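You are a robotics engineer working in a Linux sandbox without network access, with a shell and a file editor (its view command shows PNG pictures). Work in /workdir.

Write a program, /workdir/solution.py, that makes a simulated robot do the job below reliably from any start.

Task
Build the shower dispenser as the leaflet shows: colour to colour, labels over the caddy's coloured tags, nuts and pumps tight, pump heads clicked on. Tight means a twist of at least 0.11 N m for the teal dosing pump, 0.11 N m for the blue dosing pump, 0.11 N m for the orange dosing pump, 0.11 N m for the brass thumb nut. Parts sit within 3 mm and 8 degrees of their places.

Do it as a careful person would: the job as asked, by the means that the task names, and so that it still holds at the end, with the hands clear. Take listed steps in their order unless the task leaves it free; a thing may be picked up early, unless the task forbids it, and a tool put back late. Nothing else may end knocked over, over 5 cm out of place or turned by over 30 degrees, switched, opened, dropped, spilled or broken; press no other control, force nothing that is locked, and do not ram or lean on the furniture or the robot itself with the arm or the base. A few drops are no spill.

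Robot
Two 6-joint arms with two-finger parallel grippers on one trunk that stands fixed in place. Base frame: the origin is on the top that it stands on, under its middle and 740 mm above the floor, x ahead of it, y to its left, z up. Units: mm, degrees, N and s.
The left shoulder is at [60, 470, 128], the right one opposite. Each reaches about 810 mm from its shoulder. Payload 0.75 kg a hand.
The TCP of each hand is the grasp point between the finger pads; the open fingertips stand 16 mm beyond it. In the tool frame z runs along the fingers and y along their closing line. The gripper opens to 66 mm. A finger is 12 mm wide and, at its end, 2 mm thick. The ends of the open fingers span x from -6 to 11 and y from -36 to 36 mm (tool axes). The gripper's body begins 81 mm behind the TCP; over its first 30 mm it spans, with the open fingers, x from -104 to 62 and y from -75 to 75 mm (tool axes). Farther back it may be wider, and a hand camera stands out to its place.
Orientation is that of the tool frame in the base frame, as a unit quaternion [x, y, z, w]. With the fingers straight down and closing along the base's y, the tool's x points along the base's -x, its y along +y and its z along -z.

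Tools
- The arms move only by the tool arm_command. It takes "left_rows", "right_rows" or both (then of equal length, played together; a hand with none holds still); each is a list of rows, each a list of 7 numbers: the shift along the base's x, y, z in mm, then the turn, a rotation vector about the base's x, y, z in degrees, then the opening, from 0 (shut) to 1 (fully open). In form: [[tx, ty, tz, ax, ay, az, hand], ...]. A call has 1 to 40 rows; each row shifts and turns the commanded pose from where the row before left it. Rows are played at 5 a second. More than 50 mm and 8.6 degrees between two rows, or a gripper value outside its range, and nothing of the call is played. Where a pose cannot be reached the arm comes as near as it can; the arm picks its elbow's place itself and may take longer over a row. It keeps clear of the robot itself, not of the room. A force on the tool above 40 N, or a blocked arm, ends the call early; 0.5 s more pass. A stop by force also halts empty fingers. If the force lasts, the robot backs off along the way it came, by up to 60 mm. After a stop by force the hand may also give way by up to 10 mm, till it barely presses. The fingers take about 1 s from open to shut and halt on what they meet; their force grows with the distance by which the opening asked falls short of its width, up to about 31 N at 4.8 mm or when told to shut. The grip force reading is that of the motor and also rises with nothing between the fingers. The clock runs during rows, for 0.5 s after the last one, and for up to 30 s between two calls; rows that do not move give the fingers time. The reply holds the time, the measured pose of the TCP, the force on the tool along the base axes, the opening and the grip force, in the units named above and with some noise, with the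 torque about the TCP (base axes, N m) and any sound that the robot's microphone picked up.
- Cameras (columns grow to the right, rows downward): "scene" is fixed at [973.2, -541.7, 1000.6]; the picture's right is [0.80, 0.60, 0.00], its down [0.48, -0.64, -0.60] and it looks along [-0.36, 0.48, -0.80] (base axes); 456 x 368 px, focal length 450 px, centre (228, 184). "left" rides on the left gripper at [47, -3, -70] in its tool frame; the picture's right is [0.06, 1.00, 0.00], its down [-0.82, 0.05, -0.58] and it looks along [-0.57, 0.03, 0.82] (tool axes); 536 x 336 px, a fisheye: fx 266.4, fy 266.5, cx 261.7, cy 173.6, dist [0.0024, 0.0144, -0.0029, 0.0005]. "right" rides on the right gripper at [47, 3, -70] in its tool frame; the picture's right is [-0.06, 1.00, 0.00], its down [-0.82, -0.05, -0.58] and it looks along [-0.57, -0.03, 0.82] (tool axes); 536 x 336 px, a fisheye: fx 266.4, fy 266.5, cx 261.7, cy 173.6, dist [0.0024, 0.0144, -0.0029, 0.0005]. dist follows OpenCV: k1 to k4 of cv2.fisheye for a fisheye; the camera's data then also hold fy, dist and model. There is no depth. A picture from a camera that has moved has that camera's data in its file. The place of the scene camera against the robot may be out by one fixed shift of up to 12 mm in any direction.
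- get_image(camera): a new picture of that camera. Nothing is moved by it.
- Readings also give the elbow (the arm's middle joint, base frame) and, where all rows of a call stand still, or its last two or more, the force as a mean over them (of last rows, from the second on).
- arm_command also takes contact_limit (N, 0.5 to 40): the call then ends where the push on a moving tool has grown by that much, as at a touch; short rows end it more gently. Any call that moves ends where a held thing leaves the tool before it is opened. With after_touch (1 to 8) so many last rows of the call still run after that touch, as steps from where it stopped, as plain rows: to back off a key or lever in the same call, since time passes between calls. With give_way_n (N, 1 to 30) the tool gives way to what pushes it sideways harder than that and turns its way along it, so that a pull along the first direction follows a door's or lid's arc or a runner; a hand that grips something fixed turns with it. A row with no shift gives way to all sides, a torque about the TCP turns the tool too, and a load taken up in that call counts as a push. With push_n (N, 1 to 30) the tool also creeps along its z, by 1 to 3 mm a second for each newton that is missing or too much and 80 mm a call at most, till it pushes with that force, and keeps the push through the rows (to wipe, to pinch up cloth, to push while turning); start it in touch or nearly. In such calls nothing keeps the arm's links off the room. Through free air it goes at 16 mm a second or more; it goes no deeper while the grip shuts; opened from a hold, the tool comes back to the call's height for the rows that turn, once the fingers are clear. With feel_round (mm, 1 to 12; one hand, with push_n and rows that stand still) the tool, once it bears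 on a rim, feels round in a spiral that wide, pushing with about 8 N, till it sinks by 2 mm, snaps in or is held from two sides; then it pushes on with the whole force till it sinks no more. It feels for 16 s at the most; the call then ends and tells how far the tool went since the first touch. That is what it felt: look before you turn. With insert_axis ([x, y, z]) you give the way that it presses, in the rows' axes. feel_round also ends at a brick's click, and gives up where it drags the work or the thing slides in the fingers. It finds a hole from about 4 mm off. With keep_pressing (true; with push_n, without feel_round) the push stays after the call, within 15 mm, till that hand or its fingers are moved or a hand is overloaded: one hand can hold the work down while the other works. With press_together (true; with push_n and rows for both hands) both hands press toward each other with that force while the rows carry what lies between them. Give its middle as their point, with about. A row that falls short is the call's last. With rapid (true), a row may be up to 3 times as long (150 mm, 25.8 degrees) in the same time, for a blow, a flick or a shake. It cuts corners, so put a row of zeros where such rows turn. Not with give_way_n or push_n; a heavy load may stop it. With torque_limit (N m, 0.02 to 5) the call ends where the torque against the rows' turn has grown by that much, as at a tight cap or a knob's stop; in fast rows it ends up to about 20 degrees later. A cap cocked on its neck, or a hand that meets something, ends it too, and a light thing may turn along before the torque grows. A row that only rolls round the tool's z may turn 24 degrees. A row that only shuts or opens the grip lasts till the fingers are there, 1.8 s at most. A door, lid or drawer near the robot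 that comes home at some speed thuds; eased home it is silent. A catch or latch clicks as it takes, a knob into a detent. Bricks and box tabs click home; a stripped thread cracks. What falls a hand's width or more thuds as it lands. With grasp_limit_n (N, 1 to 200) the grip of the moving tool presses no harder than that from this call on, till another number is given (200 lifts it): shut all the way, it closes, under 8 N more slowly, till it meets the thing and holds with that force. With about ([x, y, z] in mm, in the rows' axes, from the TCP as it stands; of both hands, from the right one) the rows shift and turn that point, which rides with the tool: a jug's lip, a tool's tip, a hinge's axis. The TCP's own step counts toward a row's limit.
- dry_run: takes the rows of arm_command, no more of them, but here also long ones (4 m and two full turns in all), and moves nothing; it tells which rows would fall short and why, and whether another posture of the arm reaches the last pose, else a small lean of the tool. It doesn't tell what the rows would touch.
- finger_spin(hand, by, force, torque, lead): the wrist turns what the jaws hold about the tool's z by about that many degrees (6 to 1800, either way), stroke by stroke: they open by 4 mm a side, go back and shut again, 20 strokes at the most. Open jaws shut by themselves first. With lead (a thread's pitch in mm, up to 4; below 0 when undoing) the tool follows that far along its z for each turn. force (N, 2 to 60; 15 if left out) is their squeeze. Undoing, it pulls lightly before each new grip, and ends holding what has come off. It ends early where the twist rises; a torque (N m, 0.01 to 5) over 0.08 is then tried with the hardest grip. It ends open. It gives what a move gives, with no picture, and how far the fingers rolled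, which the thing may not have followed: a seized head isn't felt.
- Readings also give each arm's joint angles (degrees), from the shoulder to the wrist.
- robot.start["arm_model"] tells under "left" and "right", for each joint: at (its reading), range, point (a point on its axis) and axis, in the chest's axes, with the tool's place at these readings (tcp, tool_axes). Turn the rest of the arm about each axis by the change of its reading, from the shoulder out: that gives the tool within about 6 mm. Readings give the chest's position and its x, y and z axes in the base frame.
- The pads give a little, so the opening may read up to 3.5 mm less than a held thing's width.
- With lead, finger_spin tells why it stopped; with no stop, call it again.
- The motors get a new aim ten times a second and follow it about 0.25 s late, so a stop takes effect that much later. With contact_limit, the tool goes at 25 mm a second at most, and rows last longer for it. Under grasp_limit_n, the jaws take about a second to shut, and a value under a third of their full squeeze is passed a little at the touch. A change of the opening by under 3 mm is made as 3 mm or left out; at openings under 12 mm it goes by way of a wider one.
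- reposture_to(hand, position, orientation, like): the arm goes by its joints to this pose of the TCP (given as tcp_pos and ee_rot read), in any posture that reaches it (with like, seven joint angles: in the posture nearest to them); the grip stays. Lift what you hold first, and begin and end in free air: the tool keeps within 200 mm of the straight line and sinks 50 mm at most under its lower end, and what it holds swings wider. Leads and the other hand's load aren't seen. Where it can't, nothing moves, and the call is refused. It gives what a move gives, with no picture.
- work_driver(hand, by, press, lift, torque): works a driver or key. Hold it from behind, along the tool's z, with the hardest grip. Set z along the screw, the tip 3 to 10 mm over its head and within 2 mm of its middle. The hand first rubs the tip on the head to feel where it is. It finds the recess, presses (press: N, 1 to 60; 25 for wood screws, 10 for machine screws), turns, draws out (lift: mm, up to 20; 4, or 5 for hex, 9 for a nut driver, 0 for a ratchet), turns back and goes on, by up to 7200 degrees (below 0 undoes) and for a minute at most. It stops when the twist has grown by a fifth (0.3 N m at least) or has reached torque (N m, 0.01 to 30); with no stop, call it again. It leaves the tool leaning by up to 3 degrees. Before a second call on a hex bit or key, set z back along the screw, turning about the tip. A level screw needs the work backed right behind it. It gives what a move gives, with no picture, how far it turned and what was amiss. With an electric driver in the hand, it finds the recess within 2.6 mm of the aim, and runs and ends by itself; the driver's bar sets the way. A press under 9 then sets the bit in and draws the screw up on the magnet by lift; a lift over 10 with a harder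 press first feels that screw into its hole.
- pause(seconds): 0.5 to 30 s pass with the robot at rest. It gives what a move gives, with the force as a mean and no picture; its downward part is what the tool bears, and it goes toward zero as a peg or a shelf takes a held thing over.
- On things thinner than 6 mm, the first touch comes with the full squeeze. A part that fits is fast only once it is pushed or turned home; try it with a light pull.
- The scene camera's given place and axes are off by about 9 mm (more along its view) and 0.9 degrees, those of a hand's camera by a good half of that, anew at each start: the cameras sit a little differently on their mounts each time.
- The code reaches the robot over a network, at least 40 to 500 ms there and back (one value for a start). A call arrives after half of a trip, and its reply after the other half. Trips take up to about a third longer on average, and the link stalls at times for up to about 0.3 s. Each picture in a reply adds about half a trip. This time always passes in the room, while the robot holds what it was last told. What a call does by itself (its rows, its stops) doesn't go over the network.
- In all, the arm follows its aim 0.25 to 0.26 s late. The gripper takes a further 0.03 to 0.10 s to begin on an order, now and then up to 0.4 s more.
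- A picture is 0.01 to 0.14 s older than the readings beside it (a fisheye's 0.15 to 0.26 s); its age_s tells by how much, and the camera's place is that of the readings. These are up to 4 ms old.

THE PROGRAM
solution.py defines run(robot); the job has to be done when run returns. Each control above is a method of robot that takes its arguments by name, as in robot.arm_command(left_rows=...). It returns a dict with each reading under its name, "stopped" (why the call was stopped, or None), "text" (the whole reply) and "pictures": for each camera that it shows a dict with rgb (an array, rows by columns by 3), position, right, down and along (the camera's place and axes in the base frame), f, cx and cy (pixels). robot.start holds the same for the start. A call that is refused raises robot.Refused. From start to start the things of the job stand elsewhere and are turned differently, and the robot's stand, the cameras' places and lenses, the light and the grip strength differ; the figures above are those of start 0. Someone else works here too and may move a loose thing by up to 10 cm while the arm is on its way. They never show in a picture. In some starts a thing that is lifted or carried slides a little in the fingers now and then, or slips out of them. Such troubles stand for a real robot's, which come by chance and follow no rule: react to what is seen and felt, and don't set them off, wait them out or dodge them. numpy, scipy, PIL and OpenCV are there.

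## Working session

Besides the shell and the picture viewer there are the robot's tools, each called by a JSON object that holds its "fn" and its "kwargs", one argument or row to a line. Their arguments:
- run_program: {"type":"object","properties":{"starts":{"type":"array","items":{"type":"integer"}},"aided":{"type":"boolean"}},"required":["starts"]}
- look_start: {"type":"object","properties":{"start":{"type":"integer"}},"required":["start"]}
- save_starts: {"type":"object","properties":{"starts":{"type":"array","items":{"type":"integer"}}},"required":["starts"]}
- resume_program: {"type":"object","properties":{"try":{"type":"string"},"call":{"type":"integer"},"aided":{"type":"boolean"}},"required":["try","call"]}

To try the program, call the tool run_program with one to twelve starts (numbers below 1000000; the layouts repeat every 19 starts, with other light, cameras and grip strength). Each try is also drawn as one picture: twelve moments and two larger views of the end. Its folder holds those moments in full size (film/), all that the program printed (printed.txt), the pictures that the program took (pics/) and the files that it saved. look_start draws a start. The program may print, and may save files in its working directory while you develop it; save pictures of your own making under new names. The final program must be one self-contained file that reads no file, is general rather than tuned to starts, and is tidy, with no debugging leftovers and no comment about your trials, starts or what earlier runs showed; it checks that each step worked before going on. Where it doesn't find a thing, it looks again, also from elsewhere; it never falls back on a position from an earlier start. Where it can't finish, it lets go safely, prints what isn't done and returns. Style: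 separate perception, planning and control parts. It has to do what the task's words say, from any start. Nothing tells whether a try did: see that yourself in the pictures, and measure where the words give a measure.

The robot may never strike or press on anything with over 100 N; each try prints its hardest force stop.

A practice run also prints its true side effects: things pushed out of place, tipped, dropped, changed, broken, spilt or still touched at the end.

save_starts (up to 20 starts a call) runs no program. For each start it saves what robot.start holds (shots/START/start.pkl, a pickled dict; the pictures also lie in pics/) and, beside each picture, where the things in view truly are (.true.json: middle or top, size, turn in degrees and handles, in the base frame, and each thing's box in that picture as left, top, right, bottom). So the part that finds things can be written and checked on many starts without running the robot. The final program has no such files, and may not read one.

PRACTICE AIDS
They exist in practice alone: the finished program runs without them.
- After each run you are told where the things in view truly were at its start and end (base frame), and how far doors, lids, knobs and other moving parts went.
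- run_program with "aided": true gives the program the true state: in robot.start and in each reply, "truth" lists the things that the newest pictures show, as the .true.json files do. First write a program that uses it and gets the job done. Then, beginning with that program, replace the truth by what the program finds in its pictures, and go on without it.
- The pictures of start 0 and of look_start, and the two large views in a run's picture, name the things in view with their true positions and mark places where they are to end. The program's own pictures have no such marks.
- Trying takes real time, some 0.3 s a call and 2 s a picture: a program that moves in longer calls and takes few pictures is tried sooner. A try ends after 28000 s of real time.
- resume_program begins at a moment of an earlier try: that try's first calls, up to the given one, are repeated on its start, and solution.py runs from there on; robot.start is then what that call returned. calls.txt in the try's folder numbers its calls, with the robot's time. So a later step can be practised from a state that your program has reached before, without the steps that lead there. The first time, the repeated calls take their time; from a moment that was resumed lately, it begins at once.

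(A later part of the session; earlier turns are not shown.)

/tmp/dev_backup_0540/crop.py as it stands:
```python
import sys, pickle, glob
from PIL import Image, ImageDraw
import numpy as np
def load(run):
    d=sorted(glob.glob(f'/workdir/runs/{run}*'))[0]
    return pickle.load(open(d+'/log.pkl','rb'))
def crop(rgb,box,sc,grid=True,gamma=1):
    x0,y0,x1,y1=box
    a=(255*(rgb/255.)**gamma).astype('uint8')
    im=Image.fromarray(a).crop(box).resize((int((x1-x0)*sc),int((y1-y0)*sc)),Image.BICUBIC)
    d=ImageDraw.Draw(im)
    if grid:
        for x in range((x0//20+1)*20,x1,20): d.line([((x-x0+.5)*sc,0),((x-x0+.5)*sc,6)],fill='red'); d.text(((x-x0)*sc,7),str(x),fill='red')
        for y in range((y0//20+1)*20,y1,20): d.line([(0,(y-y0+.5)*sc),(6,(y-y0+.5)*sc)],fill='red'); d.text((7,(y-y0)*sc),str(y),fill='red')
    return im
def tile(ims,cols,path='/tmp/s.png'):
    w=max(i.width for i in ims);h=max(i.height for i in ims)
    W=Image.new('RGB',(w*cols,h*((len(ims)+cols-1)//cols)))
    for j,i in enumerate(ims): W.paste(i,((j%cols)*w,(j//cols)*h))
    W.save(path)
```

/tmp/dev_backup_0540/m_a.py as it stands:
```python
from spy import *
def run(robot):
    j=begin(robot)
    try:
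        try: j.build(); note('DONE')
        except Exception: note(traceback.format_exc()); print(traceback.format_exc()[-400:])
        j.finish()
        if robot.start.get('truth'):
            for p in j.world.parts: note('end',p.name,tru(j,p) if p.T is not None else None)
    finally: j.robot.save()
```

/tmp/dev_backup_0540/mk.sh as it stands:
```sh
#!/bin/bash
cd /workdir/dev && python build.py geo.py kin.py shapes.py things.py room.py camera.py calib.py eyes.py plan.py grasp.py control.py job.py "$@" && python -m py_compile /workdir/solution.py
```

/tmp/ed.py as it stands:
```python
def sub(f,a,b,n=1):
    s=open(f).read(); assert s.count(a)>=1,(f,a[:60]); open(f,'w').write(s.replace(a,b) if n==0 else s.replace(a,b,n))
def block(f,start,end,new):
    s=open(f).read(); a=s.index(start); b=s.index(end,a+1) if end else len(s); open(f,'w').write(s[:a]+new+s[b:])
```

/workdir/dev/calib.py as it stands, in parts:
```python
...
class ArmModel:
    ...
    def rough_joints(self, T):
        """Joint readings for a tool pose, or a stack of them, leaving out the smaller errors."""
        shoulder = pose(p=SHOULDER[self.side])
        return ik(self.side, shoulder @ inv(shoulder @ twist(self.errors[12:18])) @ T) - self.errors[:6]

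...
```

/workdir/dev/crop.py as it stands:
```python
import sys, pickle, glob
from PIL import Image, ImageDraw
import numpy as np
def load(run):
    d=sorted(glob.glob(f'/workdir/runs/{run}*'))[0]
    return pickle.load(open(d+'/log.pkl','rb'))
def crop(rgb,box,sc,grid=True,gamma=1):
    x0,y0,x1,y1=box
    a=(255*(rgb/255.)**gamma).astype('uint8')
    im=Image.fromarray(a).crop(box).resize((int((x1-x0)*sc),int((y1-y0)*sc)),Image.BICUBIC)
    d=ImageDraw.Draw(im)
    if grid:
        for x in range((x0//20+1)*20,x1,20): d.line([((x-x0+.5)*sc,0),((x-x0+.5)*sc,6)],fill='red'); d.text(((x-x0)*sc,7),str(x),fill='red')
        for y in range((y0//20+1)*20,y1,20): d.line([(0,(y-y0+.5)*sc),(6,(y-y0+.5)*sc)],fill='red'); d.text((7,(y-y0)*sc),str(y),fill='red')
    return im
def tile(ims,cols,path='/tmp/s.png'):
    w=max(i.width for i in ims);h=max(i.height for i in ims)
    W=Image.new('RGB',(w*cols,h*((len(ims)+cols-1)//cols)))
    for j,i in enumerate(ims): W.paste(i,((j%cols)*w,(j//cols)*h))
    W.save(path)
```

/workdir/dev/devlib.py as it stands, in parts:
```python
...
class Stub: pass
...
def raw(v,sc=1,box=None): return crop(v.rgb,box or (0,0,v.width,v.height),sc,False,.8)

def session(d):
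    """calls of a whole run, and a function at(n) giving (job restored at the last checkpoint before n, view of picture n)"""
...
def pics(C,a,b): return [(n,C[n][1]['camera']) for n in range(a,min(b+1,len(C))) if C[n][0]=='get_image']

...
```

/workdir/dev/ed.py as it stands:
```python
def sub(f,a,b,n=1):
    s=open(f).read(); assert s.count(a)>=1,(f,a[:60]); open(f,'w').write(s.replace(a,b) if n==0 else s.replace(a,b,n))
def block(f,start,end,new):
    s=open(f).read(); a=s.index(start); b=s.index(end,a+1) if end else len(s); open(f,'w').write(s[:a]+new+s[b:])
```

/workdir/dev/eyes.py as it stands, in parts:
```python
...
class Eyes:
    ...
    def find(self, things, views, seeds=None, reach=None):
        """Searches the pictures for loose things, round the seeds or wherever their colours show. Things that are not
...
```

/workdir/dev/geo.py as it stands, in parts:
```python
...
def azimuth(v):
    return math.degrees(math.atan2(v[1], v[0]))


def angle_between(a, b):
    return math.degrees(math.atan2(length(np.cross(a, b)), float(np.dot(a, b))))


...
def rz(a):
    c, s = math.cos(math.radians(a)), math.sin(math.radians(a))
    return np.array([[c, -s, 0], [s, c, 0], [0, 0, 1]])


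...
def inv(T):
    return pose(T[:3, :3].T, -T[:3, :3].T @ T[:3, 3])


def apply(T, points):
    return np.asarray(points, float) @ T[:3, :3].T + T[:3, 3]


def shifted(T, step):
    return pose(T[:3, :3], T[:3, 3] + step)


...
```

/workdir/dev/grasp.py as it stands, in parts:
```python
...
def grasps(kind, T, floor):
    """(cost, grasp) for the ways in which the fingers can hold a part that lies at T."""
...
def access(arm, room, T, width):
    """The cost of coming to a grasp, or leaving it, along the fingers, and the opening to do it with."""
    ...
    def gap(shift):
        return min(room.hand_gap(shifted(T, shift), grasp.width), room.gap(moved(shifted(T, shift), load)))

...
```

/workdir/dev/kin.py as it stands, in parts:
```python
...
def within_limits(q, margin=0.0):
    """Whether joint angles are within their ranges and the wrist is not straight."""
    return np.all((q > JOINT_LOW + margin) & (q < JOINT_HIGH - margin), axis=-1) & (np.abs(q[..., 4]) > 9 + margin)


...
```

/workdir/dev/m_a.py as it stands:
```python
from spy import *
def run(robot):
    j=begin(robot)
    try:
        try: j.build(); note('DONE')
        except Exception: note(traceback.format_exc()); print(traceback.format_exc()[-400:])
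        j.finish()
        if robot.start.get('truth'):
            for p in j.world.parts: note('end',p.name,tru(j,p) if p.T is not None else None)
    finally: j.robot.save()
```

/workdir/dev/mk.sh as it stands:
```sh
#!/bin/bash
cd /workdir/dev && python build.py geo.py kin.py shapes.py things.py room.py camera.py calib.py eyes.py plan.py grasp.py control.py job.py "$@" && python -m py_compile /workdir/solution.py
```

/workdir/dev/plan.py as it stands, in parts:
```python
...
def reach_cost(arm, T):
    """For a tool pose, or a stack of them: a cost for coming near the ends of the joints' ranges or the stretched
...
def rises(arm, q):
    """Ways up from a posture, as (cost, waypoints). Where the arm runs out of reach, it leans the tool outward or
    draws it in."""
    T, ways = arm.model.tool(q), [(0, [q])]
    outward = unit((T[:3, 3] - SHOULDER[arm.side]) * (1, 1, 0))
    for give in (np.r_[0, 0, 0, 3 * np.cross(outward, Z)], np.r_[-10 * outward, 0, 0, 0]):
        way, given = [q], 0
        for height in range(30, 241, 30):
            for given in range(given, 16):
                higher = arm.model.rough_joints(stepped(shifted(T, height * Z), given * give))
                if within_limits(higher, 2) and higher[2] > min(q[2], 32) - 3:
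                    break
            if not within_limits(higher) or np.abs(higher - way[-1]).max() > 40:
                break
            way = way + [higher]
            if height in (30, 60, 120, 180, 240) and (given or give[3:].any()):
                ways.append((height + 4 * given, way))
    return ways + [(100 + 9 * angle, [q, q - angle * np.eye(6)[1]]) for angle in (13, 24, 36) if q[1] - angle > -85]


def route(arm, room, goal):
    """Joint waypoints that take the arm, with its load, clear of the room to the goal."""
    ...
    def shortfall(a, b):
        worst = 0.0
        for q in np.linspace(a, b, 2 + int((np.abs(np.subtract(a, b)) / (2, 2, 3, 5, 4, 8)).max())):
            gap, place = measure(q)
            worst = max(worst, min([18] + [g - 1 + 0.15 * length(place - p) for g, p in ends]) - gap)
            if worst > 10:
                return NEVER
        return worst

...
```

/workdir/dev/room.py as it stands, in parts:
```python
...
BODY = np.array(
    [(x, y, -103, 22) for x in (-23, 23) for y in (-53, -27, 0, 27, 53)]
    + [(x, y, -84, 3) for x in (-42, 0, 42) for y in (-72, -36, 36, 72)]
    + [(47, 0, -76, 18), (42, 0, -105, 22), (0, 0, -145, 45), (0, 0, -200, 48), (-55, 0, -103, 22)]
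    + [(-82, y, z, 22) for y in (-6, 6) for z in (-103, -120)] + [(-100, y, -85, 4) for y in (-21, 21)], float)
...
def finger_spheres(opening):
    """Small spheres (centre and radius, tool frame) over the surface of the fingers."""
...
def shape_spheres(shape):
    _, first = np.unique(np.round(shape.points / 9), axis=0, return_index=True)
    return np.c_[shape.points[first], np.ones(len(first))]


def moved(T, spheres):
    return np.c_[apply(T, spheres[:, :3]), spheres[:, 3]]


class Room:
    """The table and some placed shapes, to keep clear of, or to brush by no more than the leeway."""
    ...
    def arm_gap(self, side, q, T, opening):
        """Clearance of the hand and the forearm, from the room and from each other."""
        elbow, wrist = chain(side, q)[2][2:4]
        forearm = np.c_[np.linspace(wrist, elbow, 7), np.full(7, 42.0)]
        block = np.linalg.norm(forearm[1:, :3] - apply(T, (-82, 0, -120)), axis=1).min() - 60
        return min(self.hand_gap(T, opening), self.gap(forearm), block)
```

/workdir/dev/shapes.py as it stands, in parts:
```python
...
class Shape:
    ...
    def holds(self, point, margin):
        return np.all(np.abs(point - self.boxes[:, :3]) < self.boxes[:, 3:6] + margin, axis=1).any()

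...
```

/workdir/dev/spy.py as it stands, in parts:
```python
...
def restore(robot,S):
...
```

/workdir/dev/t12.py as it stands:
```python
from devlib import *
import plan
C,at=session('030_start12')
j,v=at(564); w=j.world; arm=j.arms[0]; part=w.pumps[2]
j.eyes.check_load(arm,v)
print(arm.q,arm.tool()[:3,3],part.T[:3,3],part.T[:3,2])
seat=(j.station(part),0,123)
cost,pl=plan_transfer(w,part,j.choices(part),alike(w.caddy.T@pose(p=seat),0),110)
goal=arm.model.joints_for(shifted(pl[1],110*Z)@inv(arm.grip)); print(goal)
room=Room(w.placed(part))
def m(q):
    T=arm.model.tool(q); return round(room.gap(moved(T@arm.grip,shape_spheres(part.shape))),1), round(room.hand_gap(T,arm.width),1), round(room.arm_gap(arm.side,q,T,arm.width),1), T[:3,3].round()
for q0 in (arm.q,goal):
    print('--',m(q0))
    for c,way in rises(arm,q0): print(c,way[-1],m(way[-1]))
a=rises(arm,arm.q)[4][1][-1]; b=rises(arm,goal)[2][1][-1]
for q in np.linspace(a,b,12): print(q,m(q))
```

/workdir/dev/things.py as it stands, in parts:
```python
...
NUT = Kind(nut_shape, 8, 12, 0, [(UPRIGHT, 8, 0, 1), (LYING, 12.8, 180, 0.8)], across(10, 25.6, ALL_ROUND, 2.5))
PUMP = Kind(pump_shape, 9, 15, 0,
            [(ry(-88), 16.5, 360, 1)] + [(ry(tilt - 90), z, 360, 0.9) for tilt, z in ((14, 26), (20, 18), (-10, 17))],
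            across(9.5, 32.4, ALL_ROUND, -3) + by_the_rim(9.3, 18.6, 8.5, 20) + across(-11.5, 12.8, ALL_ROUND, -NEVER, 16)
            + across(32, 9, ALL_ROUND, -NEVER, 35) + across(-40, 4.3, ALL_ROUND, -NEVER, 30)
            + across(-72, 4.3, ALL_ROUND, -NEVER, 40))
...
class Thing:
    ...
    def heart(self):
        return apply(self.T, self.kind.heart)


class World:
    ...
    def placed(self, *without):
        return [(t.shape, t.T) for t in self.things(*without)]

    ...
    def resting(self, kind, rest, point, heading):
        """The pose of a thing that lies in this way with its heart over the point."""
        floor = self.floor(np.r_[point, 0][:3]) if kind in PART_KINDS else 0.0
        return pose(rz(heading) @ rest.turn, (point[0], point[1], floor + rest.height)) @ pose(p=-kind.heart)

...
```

```bash
cd /workdir/dev && python - <<'E'
from ed import *
sub('plan.py','''    """Ways up from a posture, as (cost, waypoints). Where the arm runs out of reach, it leans the tool outward or
    draws it in."""''','''    """Ways up from a posture, as (cost, waypoints): straight, leaning the tool outward or drawing it in where the arm
    runs out of reach; after a step to one side; or from the shoulder alone."""''')
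sub('plan.py','''    return ways + [(100 + 9 * angle''','''    for heading in range(0, 360, 90):
        way = [q] + [arm.model.rough_joints(shifted(T, 40 * rz(heading) @ outward + up * Z)) for up in (5, 60, 120, 180)]
        if within_limits(np.array(way), 2).all() and np.abs(np.diff(way, axis=0)).max() < 40:
            ways.append((350, way))
    return ways + [(100 + 9 * angle''')
sub('plan.py','if worst > 10:','if worst > 13:')
E
cat >> t12.py <<'E'
t0=time.time(); R=route(arm,room,goal); print(time.time()-t0,[m(q) for q in R])
E
python t12.py | tail -1; grep -n "def within_limits" -A4 kin.py; n=$(grep -m1 "SETBACK" ../runs/030_start15/log.txt | cut -d' ' -f1 | tr -d '#'); ./lg 030_start15 $((n-40)) $((n+60)) 200
```

```text
0.2508862018585205 [(25.0, 22.0, 22.0, array([269., 363.,  51.])), (25.0, 22.0, 22.0, array([269., 363., 106.])), (25.0, 22.0, 22.0, array([269., 363., 167.])), (25.0, 22.0, 22.0, array([269., 363., 227.])), (np.float64(15.8), 22.0, 22.0, array([335.,  39., 246.]))]
69:def within_limits(q, margin=0.0):
70-    """Whether joint angles are within their ranges and the wrist is not straight."""
71-    return np.all((q > JOINT_LOW + margin) & (q < JOINT_HIGH - margin), axis=-1) & (np.abs(q[..., 4]) > 9 + margin)
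72-
73-
#160 seen locking bar right True [0.6 1.3 1.2 0.7 0.7 -0.3] 0.47
#162 arrived [-0.2 -1.3 -0.2 0.4 0.0 0.2]
#164 gripped [-1.0 0.7 -0.1 0.9 0.0 -0.0] 43.20 44
#166 plan locking bar 1 6.22 inf (right 44.70 [-0.3 -0.0 -0.9]) None
#170 load True [-0.9 -0.1 2.9 0.1 0.6 0.2] (0.54 0.50) 43.20
#172 load True [0.1 0.1 -2.2 0.4 -1.1 -0.0] (0.65 0.58) 43.20
#172 lookout [34.8 19.7 0.1] True [-1.3 -1.4 -0.6 0.1 -0.0 -0.0] 0.33
#178 settled 2 [-0.3 -0.4 -0.1 0.0 -0.0 -0.1] || true [  0.   1. 137.] yaw 0 tilt 1 caddy [348.0, 27.0] 90.0
#181 below? [22.0 18.5] 15.50 [0.4 2.7 -0.3 2.8] 8.20 || true [  3.   1. 131.] yaw 0 tilt 2 caddy [348.0, 27.0] 90.0
#185 below? [14.2 14.6] 15.50 [-3.3 -1.5 -2.1 -1.5] 4.10 || true [ -1.   3. 125.] yaw 1 tilt 1 caddy [348.0, 27.0] 90.0
#188 below? [8.7 7.7] 9.50 [-2.8 -1.2 -2.1 -1.2] 14.20 || true [ -1.   3. 119.] yaw 1 tilt 4 caddy [348.0, 27.0] 90.0
#193 inspect locking bar 1 True [-1.9 2.0 111.8] 0.02 0.36 || true [ -1.   3. 119.] yaw 1 tilt 5 caddy [348.0, 27.0] 90.0
#199 measured locking bar [-0.5 0.4 118.0 -0.5 -4.5 0.6] 0.48
#199 SETBACK the locking bar is not down
#207 plan locking bar 27 9.43 inf (left 44 [-0.2 0.0 -1.0]) None
#209 seen locking bar left True [-0.3 0.2 -0.6 -0.8 -1.0 -0.1] 0.50
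#211 arrived [-0.5 -0.3 1.1 0.1 -0.4 0.1]
#212 gripped [-0.4 -0.6 0.3 0.1 -0.2 -0.1] 43.20 44
#214 plan locking bar 1 3.65 inf (left 44.70 [-0.2 0.0 -1.0]) None
#220 lookout [34.5 -20.3 0.1] True [0.4 1.0 -0.0 -0.4 0.2 -0.7] 0.37
#223 settled 0 [-0.4 -0.1 0.5 -0.0 0.1 0.1] || true [  0.   1. 137.] yaw 0 tilt 1 caddy [348.0, 27.0] 90.0
#226 below? [15.2 11.8] 15.50 [-0.5 -1.2 0.1 -1.3] 2.90 || true [ -1.   1. 124.] yaw -1 tilt 1 caddy [348.0, 27.0] 90.0
#228 load True [-1.9 -0.1 -3.0 -0.0 -0.4 -0.0] (0.58 0.50) 43.20
#229 below? [7.0 4.3] 9.50 [-0.2 1.2 0.3 1.2] 11.90 || true [ -1.   1. 114.] yaw -1 tilt 2 caddy [348.0, 27.0] 90.0
#234 inspect locking bar 1 True [0.1 -0.3 106.8] -0.28 0.53 || true [ -1.   1. 110.] yaw -1 tilt 0 caddy [348.0, 27.0] 90.0
#239 measured locking bar [-0.9 -0.9 108.5 0.3 -0.2 -0.4] 0.40
#239 CHECKPOINT locking bar t 517.60 cpu 70
#239 plan first nut 93 9.30 inf (left 25.60 [0.4 -0.4 -0.9]) None
#242 seen first nut left True [-0.6 0.4 -0.1 -0.2 -0.0 -0.0] 0.74
#244 arrived [-0.3 0.5 -0.5 -0.2 0.5 0.2]
#245 gripped [0.0 0.5 -0.9 -0.2 0.4 0.2] 24.80 25.60
#247 plan first nut 1 0.19 inf (left 26.30 [0.4 -0.4 -0.9]) None
#251 lookout [0.3 20.0 -0.0] True [0.5 0.6 0.0 -0.2 0.5 -0.3] 0.44
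#258 settled 3 [0.0 -0.6 -4.2 -0.0 -0.2 -0.3] || true [-119.    1.  131.] yaw -28 tilt 1 caddy [348.0, 27.0] 90.0
```

```bash
cd /workdir/dev && ./mk.sh spy.py m_a.py && python names.py ../solution.py | grep -v unused; df -h /workdir | tail -1
```

```text
unknown self attrs set()
/dev/vda        252G  5.0G   77G   7% /
```

{"fn": "run_program", "kwargs": {
  "starts": [380,381,383,386,397,389,384,385,388,394,396,398],
  "aided": true
}}

```text
start 380: the simulator could not run this start; take another

start 381: the simulator could not run this start; take another

start 383: the program ran to its end; ended at 1995 s after 869 calls; force stops 0; side effects: none; picture: runs/031_start383/film.png
truly, at the start (base frame, mm): dispenser caddy middle [480.0, -17.0, 64.0], turned 90.0 degrees; teal pump bottle middle [590.0, -295.0, 65.0], turned 93.0 degrees; blue pump bottle middle [508.0, -300.0, 65.0], turned 93.0 degrees; orange pump bottle middle [426.0, -305.0, 65.0], turned 93.0 degrees; locking bar middle [527.0, -419.0, 19.0], turned -177.0 degrees; teal dosing pump middle [398.0, 454.0, 15.0], turned -8.0 degrees; teal pump head middle [515.0, 254.0, 13.0], turned 90.0 degrees; blue dosing pump middle [344.0, 399.0, 15.0], turned 7.0 degrees; blue pump head middle [535.0, 308.0, 13.0], turned -40.0 degrees; orange dosing pump middle [351.0, 336.0, 15.0], turned -35.0 degrees; orange pump head middle [517.0, 379.0, 13.0], turned 126.0 degrees; brass thumb nut middle [585.0, 280.0, 12.0], turned 90.0 degrees; brass thumb nut middle [585.0, 360.0, 12.0], turned 90.0 degrees; pump parts tray middle [510.0, 320.0, 49.0], turned 90.0 degrees; dispenser leaflet middle [181.0, 31.0, 133.0], turned 84.0 degrees; pump bottle tray middle [523.0,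 -349.0, 8.0], turned 93.0 degrees
truly, at the end (base frame, mm): dispenser caddy middle [335.0, 32.0, 64.0], turned 77.0 degrees; teal pump bottle middle [320.0, -32.0, 70.0], turned 76.0 degrees; blue pump bottle middle [335.0, 32.0, 70.0], turned 77.0 degrees; orange pump bottle middle [350.0, 96.0, 70.0], turned 77.0 degrees; locking bar middle [336.0, 32.0, 113.0], turned -103.0 degrees; teal dosing pump middle [320.0, -32.0, 93.0], turned 31.0 degrees; teal pump head middle [330.0, -35.0, 156.0], turned 77.0 degrees; blue dosing pump middle [335.0, 32.0, 93.0], turned 48.0 degrees; blue pump head middle [345.0, 30.0, 156.0], turned 78.0 degrees; orange dosing pump middle [350.0, 96.0, 93.0], turned 87.0 degrees; orange pump head middle [426.0, 383.0, 13.0], turned 133.0 degrees; brass thumb nut middle [362.0, 146.0, 124.0], turned 154.0 degrees; brass thumb nut middle [308.0, -83.0, 124.0], turned 77.0 degrees; pump parts tray middle [508.0, 320.0, 49.0], turned 90.0 degrees; pump bottle tray middle [523.0, -349.0, 8.0], turned 93.0 degrees
Setback: the blue pump head sits askew.
Setback: the orange pump head is not where it was.
Setback: there is no way to take the orange pump head to its place.
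Setback: there is no way to take the orange pump head to its place.
Setback: there is no way to take the orange pump head to its place.
Setback: there is no way to take the orange pump head to its place.
olution.py", line 2442, in put_on
    arm, local = self.bring(part, (x, 0, mount.loose), mount.rise)
                 ~~~~~~~~~~^^^^^^^^^^^^^^^^^^^^^^^^^^^^^^^^^^^^^^^
  File "solution.py", line 2358, in bring
    raise Setback(f"there is no way to take the {part.name} to its place", None if self.holder(part) else part)
<run_path>.Setback: there is no way to take the orange pump head to its place

Not done: orange pump head.

start 386: the simulator could not run this start; take another

start 397: the simulator could not run this start; take another

start 389: the program ran to its end; ended at 2131 s after 905 calls; force stops 0; side effects: none; picture: runs/031_start389/film.png
truly, at the start (base frame, mm): dispenser caddy middle [472.0, 27.0, 64.0], turned 66.0 degrees; teal pump bottle middle [598.0, -250.0, 65.0], turned 97.0 degrees; blue pump bottle middle [506.0, -293.0, 65.0], turned 5.0 degrees; orange pump bottle middle [435.0, -269.0, 65.0], turned 97.0 degrees; locking bar middle [543.0, -377.0, 19.0], turned -173.0 degrees; teal dosing pump middle [616.0, 328.0, 19.0], turned 175.0 degrees; teal pump head middle [527.0, 295.0, 13.0], turned 93.0 degrees; blue dosing pump middle [631.0, 483.0, 15.0], turned -110.0 degrees; blue pump head middle [532.0, 389.0, 13.0], turned -15.0 degrees; orange dosing pump middle [677.0, 398.0, 15.0], turned 169.0 degrees; orange pump head middle [488.0, 448.0, 13.0], turned 41.0 degrees; brass thumb nut middle [596.0, 324.0, 12.0], turned 93.0 degrees; brass thumb nut middle [592.0, 404.0, 12.0], turned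 93.0 degrees; dispenser leaflet middle [183.0, 100.0, 133.0], turned 96.0 degrees; pump bottle tray middle [535.0, -308.0, 8.0], turned 97.0 degrees; pump parts tray middle [519.0, 361.0, 49.0], turned 93.0 degrees
truly, at the end (base frame, mm): dispenser caddy middle [354.0, 46.0, 64.0], turned 91.0 degrees; teal pump bottle middle [355.0, -20.0, 70.0], turned 91.0 degrees; blue pump bottle middle [354.0, 46.0, 70.0], turned 90.0 degrees; orange pump bottle middle [353.0, 112.0, 70.0], turned 90.0 degrees; locking bar middle [353.0, 47.0, 113.0], turned -89.0 degrees; teal dosing pump middle [355.0, -20.0, 93.0], turned 122.0 degrees; teal pump head middle [365.0, -20.0, 156.0], turned 92.0 degrees; blue dosing pump middle [354.0, 46.0, 93.0], turned 44.0 degrees; blue pump head middle [364.0, 46.0, 156.0], turned 91.0 degrees; orange dosing pump middle [353.0, 112.0, 93.0], turned 91.0 degrees; orange pump head middle [363.0, 112.0, 156.0], turned 91.0 degrees; brass thumb nut middle [356.0, -72.0, 124.0], turned 36.0 degrees; brass thumb nut middle [352.0, 164.0, 124.0], turned -113.0 degrees; pump parts tray middle [519.0, 361.0, 49.0], turned 93.0 degrees; pump bottle tray middle [535.0, -308.0, 8.0], turned 97.0 degrees
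Setback: the blue bottle does not go on.
Setback: the caddy does not show past the hand.
The dispenser is built.

start 384: the simulator could not run this start; take another

start 385: the simulator could not run this start; take another

start 388: the simulator could not run this start; take another

start 394: the simulator could not run this start; take another

start 396: the simulator could not run this start; take another

start 398: the simulator could not run this start; take another
```

```bash
cd /workdir/runs; ls -d 031_*; for d in 031_*; do echo $d $(ls $d | wc -l) $(tail -1 $d/log.txt 2>/dev/null | cut -c1-80); done; free -m; df -h /workdir /tmp | tail -2; ps aux --sort=-rss | head -5 | cut -c1-150
```

```text
031_start380
031_start381
031_start383
031_start384
031_start385
031_start386
031_start388
031_start389
031_start394
031_start396
031_start397
031_start398
031_start380 13 #328 stroke z 117.48 [-2.9 0.4] 0.70 1 300.02 False 0.08 25.20
031_start381 9 #206 lies [2.9 -2.9 -0.3 0.1 0.1 -18.7] 0.46
031_start383 33 #869 end second nut || true [117.2 -0.7 116. ] yaw 77 tilt 0 caddy [335.0, 32.0
031_start384 14 #355 stroke z 117.32 [-1.3 0.2] 0.73 1 83.93 True -0.29 24.60
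031_start385 12 #342 below? [-1.9] 3.00 [-0.9 -0.1] 3.70 || true [117.3 0.2 122. ] yaw 70 tilt
031_start386 12 #378 stroke z 123.10 [0.1 -1.1] 0.70 2 299.63 False 0.12 24.80
031_start388 14 #413 settled 0 [0.4 0.0 0.1 -0.1 0.1 -0.4] || true [ -1. 0.1 135.8] yaw -47 t
031_start389 35 #905 end second nut || true [118. -0.1 116. ] yaw 156 tilt 0 caddy [354.0, 46.
031_start394 12 #341 plan second nut 1 0.00 inf (left 25.30 [-0.0 0.0 -1.0]) None
031_start396 13 #392 last 2182.66 0.37
031_start397 12 #394 stroke z 120.47 [-1.2 1.4] 0.72 2 300.29 False 0.06 24.90
031_start398 14 #386 stroke z 118.71 [-0.9 0.5] 0.72 1 298.83 False 0.07 24.80
               total        used        free      shared  buff/cache   available
Mem:            3984         278        3763          13         132        3706
Swap:              0           0           0
/dev/vda        252G  5.7G   76G   8% /
/dev/vda        252G  5.7G   76G   8% /
USER       PID %CPU %MEM    VSZ   RSS TTY      STAT START   TIME COMMAND
root         1  0.6  0.3  65632 13648 ?        S<Ll 07:03   2:00 /process_api --firecracker-init --addr 0.0.0.0:2024 --max-ws-buffer-size 32768 --bloc
agent     4208  0.0  0.1   7112  4236 ?        R    12:23   0:00 ps aux --sort=-rss
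agent     4210  0.0  0.0   7696  3356 ?        S    12:23   0:00 cut -c1-150
```

```bash
cd /workdir/dev; grep -n "SETBACK" ../runs/031_*/log.txt | cut -c9-150; n=$(grep -m1 "SETBACK" ../runs/031_start383/log.txt | cut -d' ' -f1 | tr -d '#'); ./lg 031_start383 $((n-32)) 860 200 | head -60
```

```text
031_start380/log.txt:88:#251 SETBACK the caddy does not show past the hand
031_start381/log.txt:61:#188 SETBACK the blue bottle does not go on
031_start383/log.txt:217:#745 SETBACK the blue pump head sits askew
031_start383/log.txt:220:#755 SETBACK the orange pump head is not where it was
031_start383/log.txt:236:#820 SETBACK there is no way to take the orange pump head to its place
031_start383/log.txt:239:#829 SETBACK there is no way to take the orange pump head to its place
031_start383/log.txt:242:#838 SETBACK there is no way to take the orange pump head to its place
031_start383/log.txt:245:#847 SETBACK there is no way to take the orange pump head to its place
031_start388/log.txt:117:#385 SETBACK the teal pump is not where it was
031_start389/log.txt:59:#189 SETBACK the blue bottle does not go on
031_start389/log.txt:114:#339 SETBACK the caddy does not show past the hand
031_start397/log.txt:71:#194 SETBACK the locking bar is not down
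#715 inspect blue pump head 1 True [4.8 2.4 155.3] -1.03 0.39 || true [  4.   2. 156.] yaw -1 tilt 10 caddy [335.0, 32.0] 77.0
#718 inspect blue pump head 2 True [2.2 4.3 152.6] -1.04 0.55 || true [  4.   2. 156.] yaw -1 tilt 10 caddy [335.0, 32.0] 77.0
#722 press left 0 5.70
#733 pushed 30.00 [-4.2 5.5 36.4]  [-4.3 2.8 -4.5 1.7 0.9 -0.3]
#738 inspect blue pump head 1 True [8.4 9.5 159.2] -6.49 0.52 || true [  3.1   5.9 156. ] yaw -10 tilt 40 caddy [335.0, 32.0] 77.0
#741 inspect blue pump head 2 False [0.0 -0.0 153.0] -0.00 0.00 || true [  3.1   5.9 156. ] yaw -10 tilt 40 caddy [335.0, 32.0] 77.0
#745 inspect blue pump head 3 False [-0.0 -0.0 153.0] -0.00 0.00 || true [  3.1   5.9 156. ] yaw -10 tilt 40 caddy [335.0, 32.0] 77.0
#745 measured blue pump head [0.3 0.8 151.8 -31.4 22.8 -2.5] 0.45
#745 SETBACK the blue pump head sits askew
#753 plan orange pump head 45 1.97 inf (left 23 [-0.0 -0.0 -1.0]) None
#755 seen orange pump head left False [0.0 0.0 0.0 0.0 0.0 0.0] 0.00
#755 SETBACK the orange pump head is not where it was
#764 relocate orange pump head False 0.00 False False || true [426.0, 383.0, 13.0] yaw 133.0 tilt 0
#789 relocate orange pump head True 0.69 [420.9 375.4 12.8] [0.0 0.0 1.0] || true [426.0, 383.0, 13.0] yaw 133.0 tilt 0
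#789 plan blue pump head 79 15.53 inf (left 23 [-0.0 -0.2 -1.0]) None
#792 seen blue pump head left True [3.3 -2.0 1.9 -1.9 -2.1 -1.0] 0.63
#794 arrived [-0.6 2.0 -0.1 0.2 0.2 -0.2]
#796 gripped [-0.9 0.7 0.1 -0.8 0.6 0.4] 21.40 23
#798 plan blue pump head 1 0.00 inf (left 22.90 [-0.0 -0.2 -1.0]) None
#802 lookout [4.7 19.4 0.0] True [0.6 0.5 -0.2 0.0 -0.3 0.2] 0.55
#806 settled 1 [-0.1 0.3 -3.6 0.0 0.2 -0.1] || true [  0.1   1.1 158. ] yaw 0 tilt 1 caddy [335.0, 32.0] 77.0
#810 stirred [-0.2 1.1 -0.4 0.3 0.5 0.2] || true [  0.1   1.1 153. ] yaw 0 tilt 2 caddy [335.0, 32.0] 77.0
#814 pushed 12.00 [3.4 -2.9 17.6] heard: snap [0.9 -0.6 -6.6 0.7 0.2 0.2]
#815 wedged || true [  0.3   0.1 147. ] yaw 0 tilt 2 caddy [335.0, 32.0] 77.0
#820 inspect blue pump head 1 True [0.1 -0.7 145.6] 0.14 0.46 || true [  0.3   0.1 147. ] yaw 1 tilt 2 caddy [335.0, 32.0] 77.0
#820 CHECKPOINT blue pump head t 1891.10 cpu 665
#820 plan orange pump head 0 inf inf None None
#820 SETBACK there is no way to take the orange pump head to its place
#829 relocate orange pump head False 0.72 [420.6 374.9 12.9] [-0.0 0.0 1.0] || true [426.0, 383.0, 13.0] yaw 133.0 tilt 0
#829 plan orange pump head 0 inf inf None None
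#829 SETBACK there is no way to take the orange pump head to its place
#838 relocate orange pump head False 0.71 [420.7 375.0 12.9] [0.0 0.0 1.0] || true [426.0, 383.0, 13.0] yaw 133.0 tilt 0
#838 plan orange pump head 0 inf inf None None
#838 SETBACK there is no way to take the orange pump head to its place
#847 relocate orange pump head False 0.71 [420.3 374.9 12.8] [-0.0 0.0 1.0] || true [426.0, 383.0, 13.0] yaw 133.0 tilt 0
#847 plan orange pump head 0 inf inf None None
#847 SETBACK there is no way to take the orange pump head to its place
#856 relocate orange pump head False 0.71 [420.5 375.0 12.9] [-0.0 0.0 1.0] || true [426.0, 383.0, 13.0] yaw 133.0 tilt 0
#856 Traceback (most recent call last):
  File "solution.py", line 2791, in run
    try: j.build(); note('DONE')
         ~~~~~~~^^
  File "solution.py", line 2696, in build
    self.persist(self.fit, [part for part in parts if not part.done])
    ~~~~~~~~~~~~^^^^^^^^^^^^^^^^^^^^^^^^^^^^^^^^^^^^^^^^^^^^^^^^^^^^^
  File "solution.py", line 2685, in persist
    raise failure
  File "solution.py", line 2646, in attempt
    action(*arguments)
    ~~~~~~^^^^^^^^^^^^
  File "solution.py", line 2656, in work_on
    action(thing)
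    ~~~~~~^^^^^^^
  File "solution.py", line 2605, in fit
    self.put_on(part, self.station(part))
    ~~~~~~~~~~~^^^^^^^^^^^^^^^^^^^^^^^^^^
  File "solution.py", line 2442, in put_on
    arm, local = self.bring(part, (x, 0, mount.loose), mount.rise)
                 ~~~~~~~~~~^^^^^^^^^^^^^^^^^^^^^^^^^^^^^^^^^^^^^^^
  File "solution.py", line 2358, in bring
```

```bash
cd /workdir/dev; ./lg 031_start383 690 715 200; echo; ./lg 031_start389 135 215 170; echo;  ./lg 031_start381 106 206 170
```

```text
#690 arrived [-0.6 0.0 -1.0 0.1 0.4 0.6]
#691 gripped [-0.3 -0.8 -3.0 -0.2 0.1 0.5] 21.90 23
#693 load True [-0.1 0.0 -2.3 -0.1 -0.3 0.7] (0.75 0.65) 21.90
#693 plan blue pump head 1 0.00 inf (left 23.40 [0.0 -0.2 -1.0]) None
#697 lookout [-13.7 -14.5 0.0] True [0.3 -0.2 0.3 -0.1 -0.3 -0.1] 0.48
#701 settled 1 [-0.1 -0.3 -2.0 -0.1 0.1 0.1] || true [ -0.9   0.9 158. ] yaw 0 tilt 0 caddy [335.0, 32.0] 77.0
#705 stirred [-0.6 1.7 4.0 -0.7 -0.2 0.3] || true [  1.1   1.3 156. ] yaw 1 tilt 1 caddy [335.0, 32.0] 77.0
#709 pushed 12.00 [-0.6 0.3 22.9]  [-0.3 0.7 -0.6 0.0 -0.1 0.0]
#710 wedged || true [  2.    1.5 156. ] yaw 1 tilt 1 caddy [335.0, 32.0] 77.0
#715 inspect blue pump head 1 True [4.8 2.4 155.3] -1.03 0.39 || true [  4.   2. 156.] yaw -1 tilt 10 caddy [335.0, 32.0] 77.0

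#137 settled 2 [-0.4 -0.2 -6.0 -0.3 0.2 -0.2] || true [ 1.  -0.1 29. ] yaw -2 tilt 1 caddy [360.0, 33.0] 97.0
#140 below? [18.7] 15.50 [0.5 0.3] 11.50 || true [ 1.  -0.1 28. ] yaw -3 tilt 2 caddy [360.0, 33.0] 97.0
#144 below? [5.3] 15.50 [-9.0 -5.8] -0.40 || true [-1.6  3.2 15. ] yaw 0 tilt 4 caddy [360.0, 33.0] 97.0
#149 SLID (0.26 0.40 0.67)
#149 load True [6.9 -0.8 1.0 0.8 7.6 0.1] (0.26 0.40 0.67) 21.80
#149 lookout [-18.5 7.7 0.1] True [0.3 -0.3 0.1 0.0 -0.1 -0.1] 0.49
#151 held back [0.0 0.6 -0.5 0.0 1.0 0.0]
#154 held back [0.0 0.0 0.0 -0.0 -1.1 0.0]
#156 settled 0 [-2.5 -3.0 -5.1 -0.5 0.7 -0.0] || true [-4.7  2.6 29. ] yaw 0 tilt 1 caddy [360.0, 33.0] 97.0
#159 below? [20.2] 15.50 [-4.0 -4.6] 6.90 || true [-4.7  2.6 29. ] yaw -1 tilt 0 caddy [360.0, 33.0] 97.0
#163 below? [19.2] 15.50 [-0.3 -4.9] 7.80 || true [-7.1 -0.1 29. ] yaw -2 tilt 1 caddy [360.0, 33.0] 97.0
#168 lookout [-15.9 -12.1 0.0] True [-0.1 0.6 -0.2 0.0 -0.0 -0.0] 0.51
#171 held back [0.0 -0.0 1.9 -0.2 -1.6 0.1]
#180 settled 5 [0.5 2.2 2.2 0.1 0.1 0.1] || true [ 0.6 -3.1 37. ] yaw -2 tilt 1 caddy [360.0, 33.0] 97.0
#183 below? [19.6] 15.50 [1.7 3.6] 5.70 || true [ 0.7 -2.1 29. ] yaw -1 tilt 1 caddy [360.0, 33.0] 97.0
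#187 below? [18.1] 15.50 [-0.9 0.5] 6.10 || true [-0.4 -3.  28. ] yaw -2 tilt 4 caddy [360.0, 33.0] 97.0
#189 SETBACK the blue bottle does not go on
#200 plan blue bottle 1 1016.23 14.23 (right 23.30 [0.0 -0.2 -1.0]) (right 23.30 [400.0 -495.0])
#204 set down [-0.6 -0.2 0.4 -0.0 -0.1 -0.0]
#208 lies [-0.8 -7.1 0.1 0.0 0.1 -2.5] 0.46
#208 plan blue bottle 316 10.17 inf (right 24 [0.1 -0.3 -0.9]) None
#210 seen blue bottle right True [0.1 -0.1 0.2 -0.0 0.2 0.0] 0.49
#212 arrived [-0.5 0.1 -0.3 -0.2 0.1 0.1]
#213 gripped [-0.5 0.1 -0.4 -0.2 0.1 0.1] 21.80 24
#215 plan blue bottle 1 8.32 inf (right 23.30 [0.1 -0.3 -0.9]) None

#106 label 2.00
#106 CHECKPOINT teal bottle t 298.90 cpu 60
#106 plan blue bottle 235 8.49 inf (right 24 [0.2 -0.0 -1.0]) None
#108 seen blue bottle right True [-0.3 0.7 -0.2 0.1 0.2 -0.1] 0.51
#110 arrived [-0.1 -0.9 0.4 -0.2 -0.1 0.3]
#111 gripped [-0.3 -0.5 -1.4 -0.0 -0.2 0.3] 22.80 24
#113 load True [0.4 0.3 -2.3 -0.1 0.2 0.4] (0.67 0.62) 22.80
#113 plan blue bottle 1 6.62 inf (right 24.30 [0.2 -0.0 -1.0]) None
#117 lookout [15.9 -12.2 0.1] True [0.6 0.2 0.0 -0.0 0.2 -0.5] 0.30
#124 settled 4 [-0.4 -0.2 6.2 0.5 0.0 0.1] || true [ 0.  0. 40.] yaw -2 tilt 0 caddy [333.0, 42.0] 82.0
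#127 below? [20.5] 15.50 [2.7 3.5] 6.10 || true [ 2.3 -1.7 29. ] yaw -2 tilt 1 caddy [333.0, 42.0] 82.0
#130 load True [-1.5 0.2 -0.2 -0.9 -1.8 -5.0] (0.50 0.47 0.55) 22.10
#131 below? [19.6] 15.50 [0.6 0.9] 4.80 || true [ 0.1 -1.  28. ] yaw -11 tilt 4 caddy [333.0, 42.0] 82.0
#136 lookout [-59.4 8.3 -0.0] True [0.8 -0.5 -0.7 0.2 0.1 0.2] 0.43
#139 settled 0 [-0.6 -0.2 -0.3 -0.3 0.1 0.1] || true [ 1.3 -1.8 33. ] yaw -16 tilt 1 caddy [333.0, 42.0] 82.0
#142 below? [21.0] 15.50 [-0.3 1.2] 3.70 || true [ 2.3 -1.7 29. ] yaw -15 tilt 2 caddy [333.0, 42.0] 82.0
#146 below? [20.7] 15.50 [0.0 -3.6] -0.50 || true [-0.6 -3.1 29. ] yaw -18 tilt 3 caddy [333.0, 42.0] 82.0
#151 lookout [-59.5 8.0 0.2] True [-0.0 0.1 0.3 0.0 0.1 -0.1] 0.42
#160 settled 1 [-0.2 0.5 -0.5 -0.1 -0.0 -0.0] || true [ 2.3 -1.7 33. ] yaw -18 tilt 2 caddy [333.0, 42.0] 82.0
#163 below? [20.2] 15.50 [-0.3 -1.1] 6.90 || true [ 0.3 -2.  29. ] yaw -18 tilt 3 caddy [333.0, 42.0] 82.0
#167 below? [19.9] 15.50 [-0.1 -1.7] 11.30 || true [ 0.4 -3.  29. ] yaw -18 tilt 3 caddy [333.0, 42.0] 82.0
#172 lookout [-39.6 5.5 0.1] True [-0.1 0.0 -0.5 0.0 -0.1 0.2] 0.43
#174 held back [0.0 0.0 -1.8 -0.1 0.9 -0.0]
#177 held back [0.0 0.0 2.3 -0.2 -2.0 0.3]
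#179 settled 0 [-0.4 1.9 2.3 0.1 0.5 0.1] || true [ 4.5 -3.4 36. ] yaw -18 tilt 2 caddy [333.0, 42.0] 82.0
#182 below? [20.9] 15.50 [1.4 2.0] 1.90 || true [ 3.5 -3.5 29. ] yaw -18 tilt 3 caddy [333.0, 42.0] 82.0
#186 below? [21.3] 15.50 [0.7 -5.0] 6.90 || true [-2.6 -3.4 30. ] yaw -19 tilt 2 caddy [333.0, 42.0] 82.0
#188 SETBACK the blue bottle does not go on
#198 plan blue bottle 1 inf 8.25 None (right 23.50 [350.0 -495.0])
#202 set down [-0.2 -2.2 0.1 -0.1 0.4 -0.1]
#206 lies [2.9 -2.9 -0.3 0.1 0.1 -18.7] 0.46
```

```bash
cd /workdir/dev; cat > t13.py <<'E'
from devlib import *
C,at=session('031_start383')
n=pics(C,820,829)[-1][0]
j,v=at(n); w=j.world; part=w.heads[2]
V=[at(k,j)[1] for k,_ in pics(C,821,829)]
j.eyes.find([part],V)
tr=w.trays[0]; print(apply(inv(tr.T),part.heart()),azimuth(part.T[:,0]),azimuth(tr.T[:,0]))
room=Room(w.placed()); rows=[]
for cost,g in grasps(part.kind,part.T,4):
    T=part.T@g.G; arm=j.arms[0]; q=arm.model.rough_joints(T)
    rows.append((round(min(room.gap(moved(T,finger_spheres(round(g.width+9)))),room.gap(moved(T,BODY))),1),round(room.gap(moved(T,finger_spheres(round(g.width+9)))),1),round(room.gap(moved(T,BODY)),1),round(room.arm_gap('left',q,T,g.width+9),1),round(float(reach_cost(arm,T)),0),g.width,round(angle_between(T[:3,2],-Z)),round(azimuth(T[:,2])),round(T[2,0],1),q.round()))
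for r in sorted(rows,key=lambda r:-r[0])[:14]: print(*r)
tile([raw(v,0.8) for v in V],4)
E
python t13.py
```

```text
[55.7 91.7 12.7] 132.36394171947506 89.71017803744539
-2.1 -2.1 3.2 -2.1 0.0 23 20 12 -0.3 [ 21.   6. 127. -22.  32.  53.]
-2.3 -2.3 9.8 -2.3 5.0 23 30 -168 -0.5 [   9.   31.   89.   10.   88. -158.]
-2.3 -2.3 3.8 -2.3 1.0 43.2 30 -48 -0.5 [  3.   6. 131.  46.  29. -80.]
-2.4 -2.4 2.7 -2.4 12.0 43.2 60 -48 -0.9 [ -10.   15.  143.  108.   50. -152.]
-2.5 -2.5 -2.2 -5.2 0.0 43.2 20 -48 -0.3 [  7.   8. 125.  22.  34. -55.]
-2.6 -2.6 2.0 -2.6 6.0 43.2 50 -48 -0.8 [  -6.   10.  140.   96.   38. -136.]
-2.8 -2.8 4.5 -2.8 0.0 23 20 -153 -0.3 [   9.   24.  100.   11.   74. -146.]
-2.9 -2.9 -1.6 -4.6 0.0 23 20 -108 -0.3 [   5.   17.  111.   22.   59. -113.]
-2.9 -2.9 1.1 -2.9 2.0 43.2 40 -48 -0.6 [  -2.    7.  136.   75.   30. -111.]
-3.0 -0.2 -3.0 -6.0 0.0 23 30 27 -0.5 [ 28.   7. 129. -48.  35.  96.]
-3.4 -3.4 7.5 -3.4 0.0 23 30 -123 -0.5 [   1.   23.  103.   26.   72. -130.]
-3.6 -3.6 1.9 -3.6 0.0 23 20 -138 -0.3 [   7.   22.  103.   15.   70. -135.]
-3.6 -3.6 3.5 -3.6 2.0 43.2 0 12 0.0 [ 14.  15. 112.  -1.  54. 149.]
-3.7 -3.1 -3.7 -6.7 0.0 23 30 -138 0.5 [ 3. 27. 97. 21. 78. 40.]
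```

```bash
cd /workdir/dev; cat > t14.py <<'E'
from devlib import *
import sys
r=Stub(); r.start=None
j=spy.restore(r,pickle.load(open('/workdir/runs/031_start383/ck_820.pkl','rb'))); w=j.world; tr=w.trays[0]
part={'h':w.heads[2],'n':w.nuts[0],'p':w.pumps[2]}[sys.argv[1]]; part.seat=None
if part is not w.heads[2]: w.heads[2].T=None
for x in (0,55,80):
  for y in (65,78,91,104,117):
    out=[]
    for yaw in (range(0,360 if part.kind is PUMP else 180,45 if part.kind is PUMP else 22) if part.kind is not NUT else (0,)):
        part.T=w.resting(part.kind,part.kind.rests[0],apply(tr.T,(x,y,0)),yaw)
        if Room([(tr.shape,tr.T)],-99).gap(moved(shifted(part.T,3*Z),shape_spheres(part.shape)))<-1: out.append('x'); continue
        for lee in (0,1.5,3,5,8):
            H=holds(j.arms[:1],w,part,None,leeway=lee,count=1)
            if H: break
        out.append(f'{lee}' if H else '-')
    print(x,y,*out,flush=True)
E
(time python t14.py h) > /tmp/h.txt 2>&1 & python t14.py n | tr '\n' '|'; wait; cat /tmp/h.txt
```

```text
0 65 0|0 78 1.5|0 91 8|0 104 8|0 117 x|55 65 0|55 78 0|55 91 8|55 104 8|55 117 x|80 65 1.5|80 78 5|80 91 8|80 104 8|80 117 x|0 65 0 0 3 0 0 0 0 5 0
0 78 3 5 8 1.5 1.5 1.5 1.5 8 8
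0 91 0 8 8 8 8 8 8 8 8
0 104 3 8 8 8 8 8 8 8 5
0 117 0 8 8 1.5 0 1.5 1.5 8 0
55 65 0 1.5 1.5 0 0 0 0 5 3
55 78 0 8 8 1.5 3 1.5 8 8 8
55 91 8 8 8 8 8 8 8 8 8
55 104 8 8 8 8 5 8 8 8 8
55 117 0 8 8 1.5 0 0 1.5 5 8
80 65 1.5 5 1.5 1.5 1.5 1.5 3 5 1.5
80 78 8 8 5 5 5 5 8 5 1.5
80 91 8 8 8 8 8 8 8 x 8
80 104 8 8 8 8 8 8 x x 8
80 117 8 1.5 8 8 8 5 x x 8

real	1m20.593s
user	1m20.374s
sys	0m0.040s
```

```bash
cd /workdir/dev; cat kin.py | sed -n 1,81p; cat > t13.py <<'E'
from devlib import *
r=Stub(); r.start=None
j=spy.restore(r,pickle.load(open('/workdir/runs/031_start383/ck_820.pkl','rb'))); w=j.world; tr=w.trays[0]; part=w.heads[2]
room=Room(w.placed()); rows=[]
for cost,g in grasps(part.kind,part.T,4):
    T=part.T@g.G; arm=j.arms[0]; q=arm.model.rough_joints(T)
    if g.width==23 and round(azimuth(T[:,2])) in (12,-168) and T[2,0]<0:
      print(round(room.gap(moved(T,finger_spheres(round(g.width+9)))),1),round(room.gap(moved(T,BODY)),1),round(room.arm_gap('left',q,T,g.width+9),1),round(float(reach_cost(arm,T)),0),round(angle_between(T[:3,2],-Z)),round(azimuth(T[:,2])),round(T[2,0],1),q.round(),T[2,3].round(1),access(arm,room,T,g.width))
E
python t13.py
```

```text
from geo import *
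# ======================================================================================
# Kinematics
# ======================================================================================

SIDES = ("left", "right")
SIGN = {"left": -1.0, "right": 1.0}
SHOULDER = {"left": np.array([60.0, 470.0, 128.0]), "right": np.array([60.0, -470.0, 128.0])}
UPPER_ARM = np.array([59.5, 0.0, 300.0])
FOREARM, HAND = 300.0, 199.8
JOINT_LOW = np.array([-150.0, -90.0, 17.0, -125.0, -100.0, -173.0])
JOINT_HIGH = np.array([150.0, 69.0, 168.0, 125.0, 122.0, 173.0])
FULL_OPENING = 66.0


def chain(side, q):
    """Tool pose, joint axes and a point on each axis, for six joint angles."""
    s, shoulder = SIGN[side], SHOULDER[side]
    turret = rz(s * q[0])
    elbow = shoulder + turret @ ry(q[1]) @ UPPER_ARM
    forearm = turret @ ry(q[1] + q[2])
    wrist = elbow + FOREARM * forearm[:, 2]
    fork = forearm @ rz(s * q[3])
    R = fork @ ry(q[4]) @ rz(s * q[5])
    axes = np.array([s * Z, turret[:, 1], turret[:, 1], s * forearm[:, 2], fork[:, 1], s * R[:, 2]])
    return pose(R, wrist + HAND * R[:, 2]), axes, np.array([shoulder, shoulder, elbow, wrist, wrist, wrist])


def fk(side, q):
    return chain(side, q)[0]


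def jacobian(side, q, point=(0, 0, 0)):
    """Shift of a point on the tool (mm) and turn of the tool (degrees) for each degree of each joint."""
    T, axes, points = chain(side, q)
    return np.vstack([np.radians(np.cross(axes, apply(T, point) - points)).T, axes.T])


def weight_torques(side, q):
    """Torque (N m) that the arm's own weight puts on each joint."""
    T, axes, points = chain(side, q)
    masses = [(points[1:3].mean(0), 0.8, 2), (points[2:4].mean(0), 0.75, 3), (apply(T, (-10, 0, -120)), 0.9, 6)]
    torques = np.zeros(6)
    for centre, mass, joints in masses:
        lever = (centre - points[:joints]) / 1000
        torques[:joints] += 9.81 * mass * (lever[:, 0] * axes[:joints, 1] - lever[:, 1] * axes[:joints, 0])
    return torques


def ik(side, T):
    """Joint angles for a tool pose, or a stack of them, with the elbow up and the wrist bent back only where it
    has to be; not-a-number where it is out of reach."""
    s = SIGN[side]
    x, y, z = np.moveaxis(T[..., :3, 3] - HAND * T[..., :3, 2] - SHOULDER[side], -1, 0)
    upper, crank = length(UPPER_ARM), math.atan2(UPPER_ARM[0], UPPER_ARM[2])
    c = (x * x + y * y + z * z - upper ** 2 - FOREARM ** 2) / (2 * upper * FOREARM)
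    bend = np.arccos(np.where(np.abs(c) > 1, np.nan, c))
    lean = np.arctan2(np.hypot(x, y), z) - np.arctan2(FOREARM * np.sin(bend), upper + FOREARM * c)
    heading, pitch = np.arctan2(y, x)[..., None], (lean + bend)[..., None]
    outward = np.cos(heading) * T[..., 0, :3] + np.sin(heading) * T[..., 1, :3]
    across = np.cos(heading) * T[..., 1, 2:3] - np.sin(heading) * T[..., 0, 2:3]
    under = np.cos(pitch) * outward - np.sin(pitch) * T[..., 2, :3]
    along = np.sin(pitch) * outward + np.cos(pitch) * T[..., 2, :3]
    q = np.degrees(np.stack([s * heading[..., 0], lean - crank, bend + crank, s * np.arctan2(across[..., 0], under[..., 2]),
                             np.arccos(along[..., 2].clip(-1, 1)), s * np.arctan2(along[..., 1], -along[..., 0])], -1))
    return np.where(np.abs(q[..., 3:4]) > 152, q * (1, 1, 1, 1, -1, 1) - np.sign(q) * (0, 0, 0, 180, 0, 180), q)


def within_limits(q, margin=0.0):
    """Whether joint angles are within their ranges and the wrist is not straight."""
    return np.all((q > JOINT_LOW + margin) & (q < JOINT_HIGH - margin), axis=-1) & (np.abs(q[..., 4]) > 9 + margin)


def joints_near(side, T, q):
    """Joint angles that give the pose T, found from angles close to them."""
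    q = np.array(q, float)
    scale = np.array([1, 1, 1, 4, 4, 4.0])
    for _ in range(4):
        J = jacobian(side, q) * scale[:, None]
        q += np.linalg.solve(J.T @ J + 0.003 * np.eye(6), J.T @ (step_between(fk(side, q), T) * scale))
    return q
```

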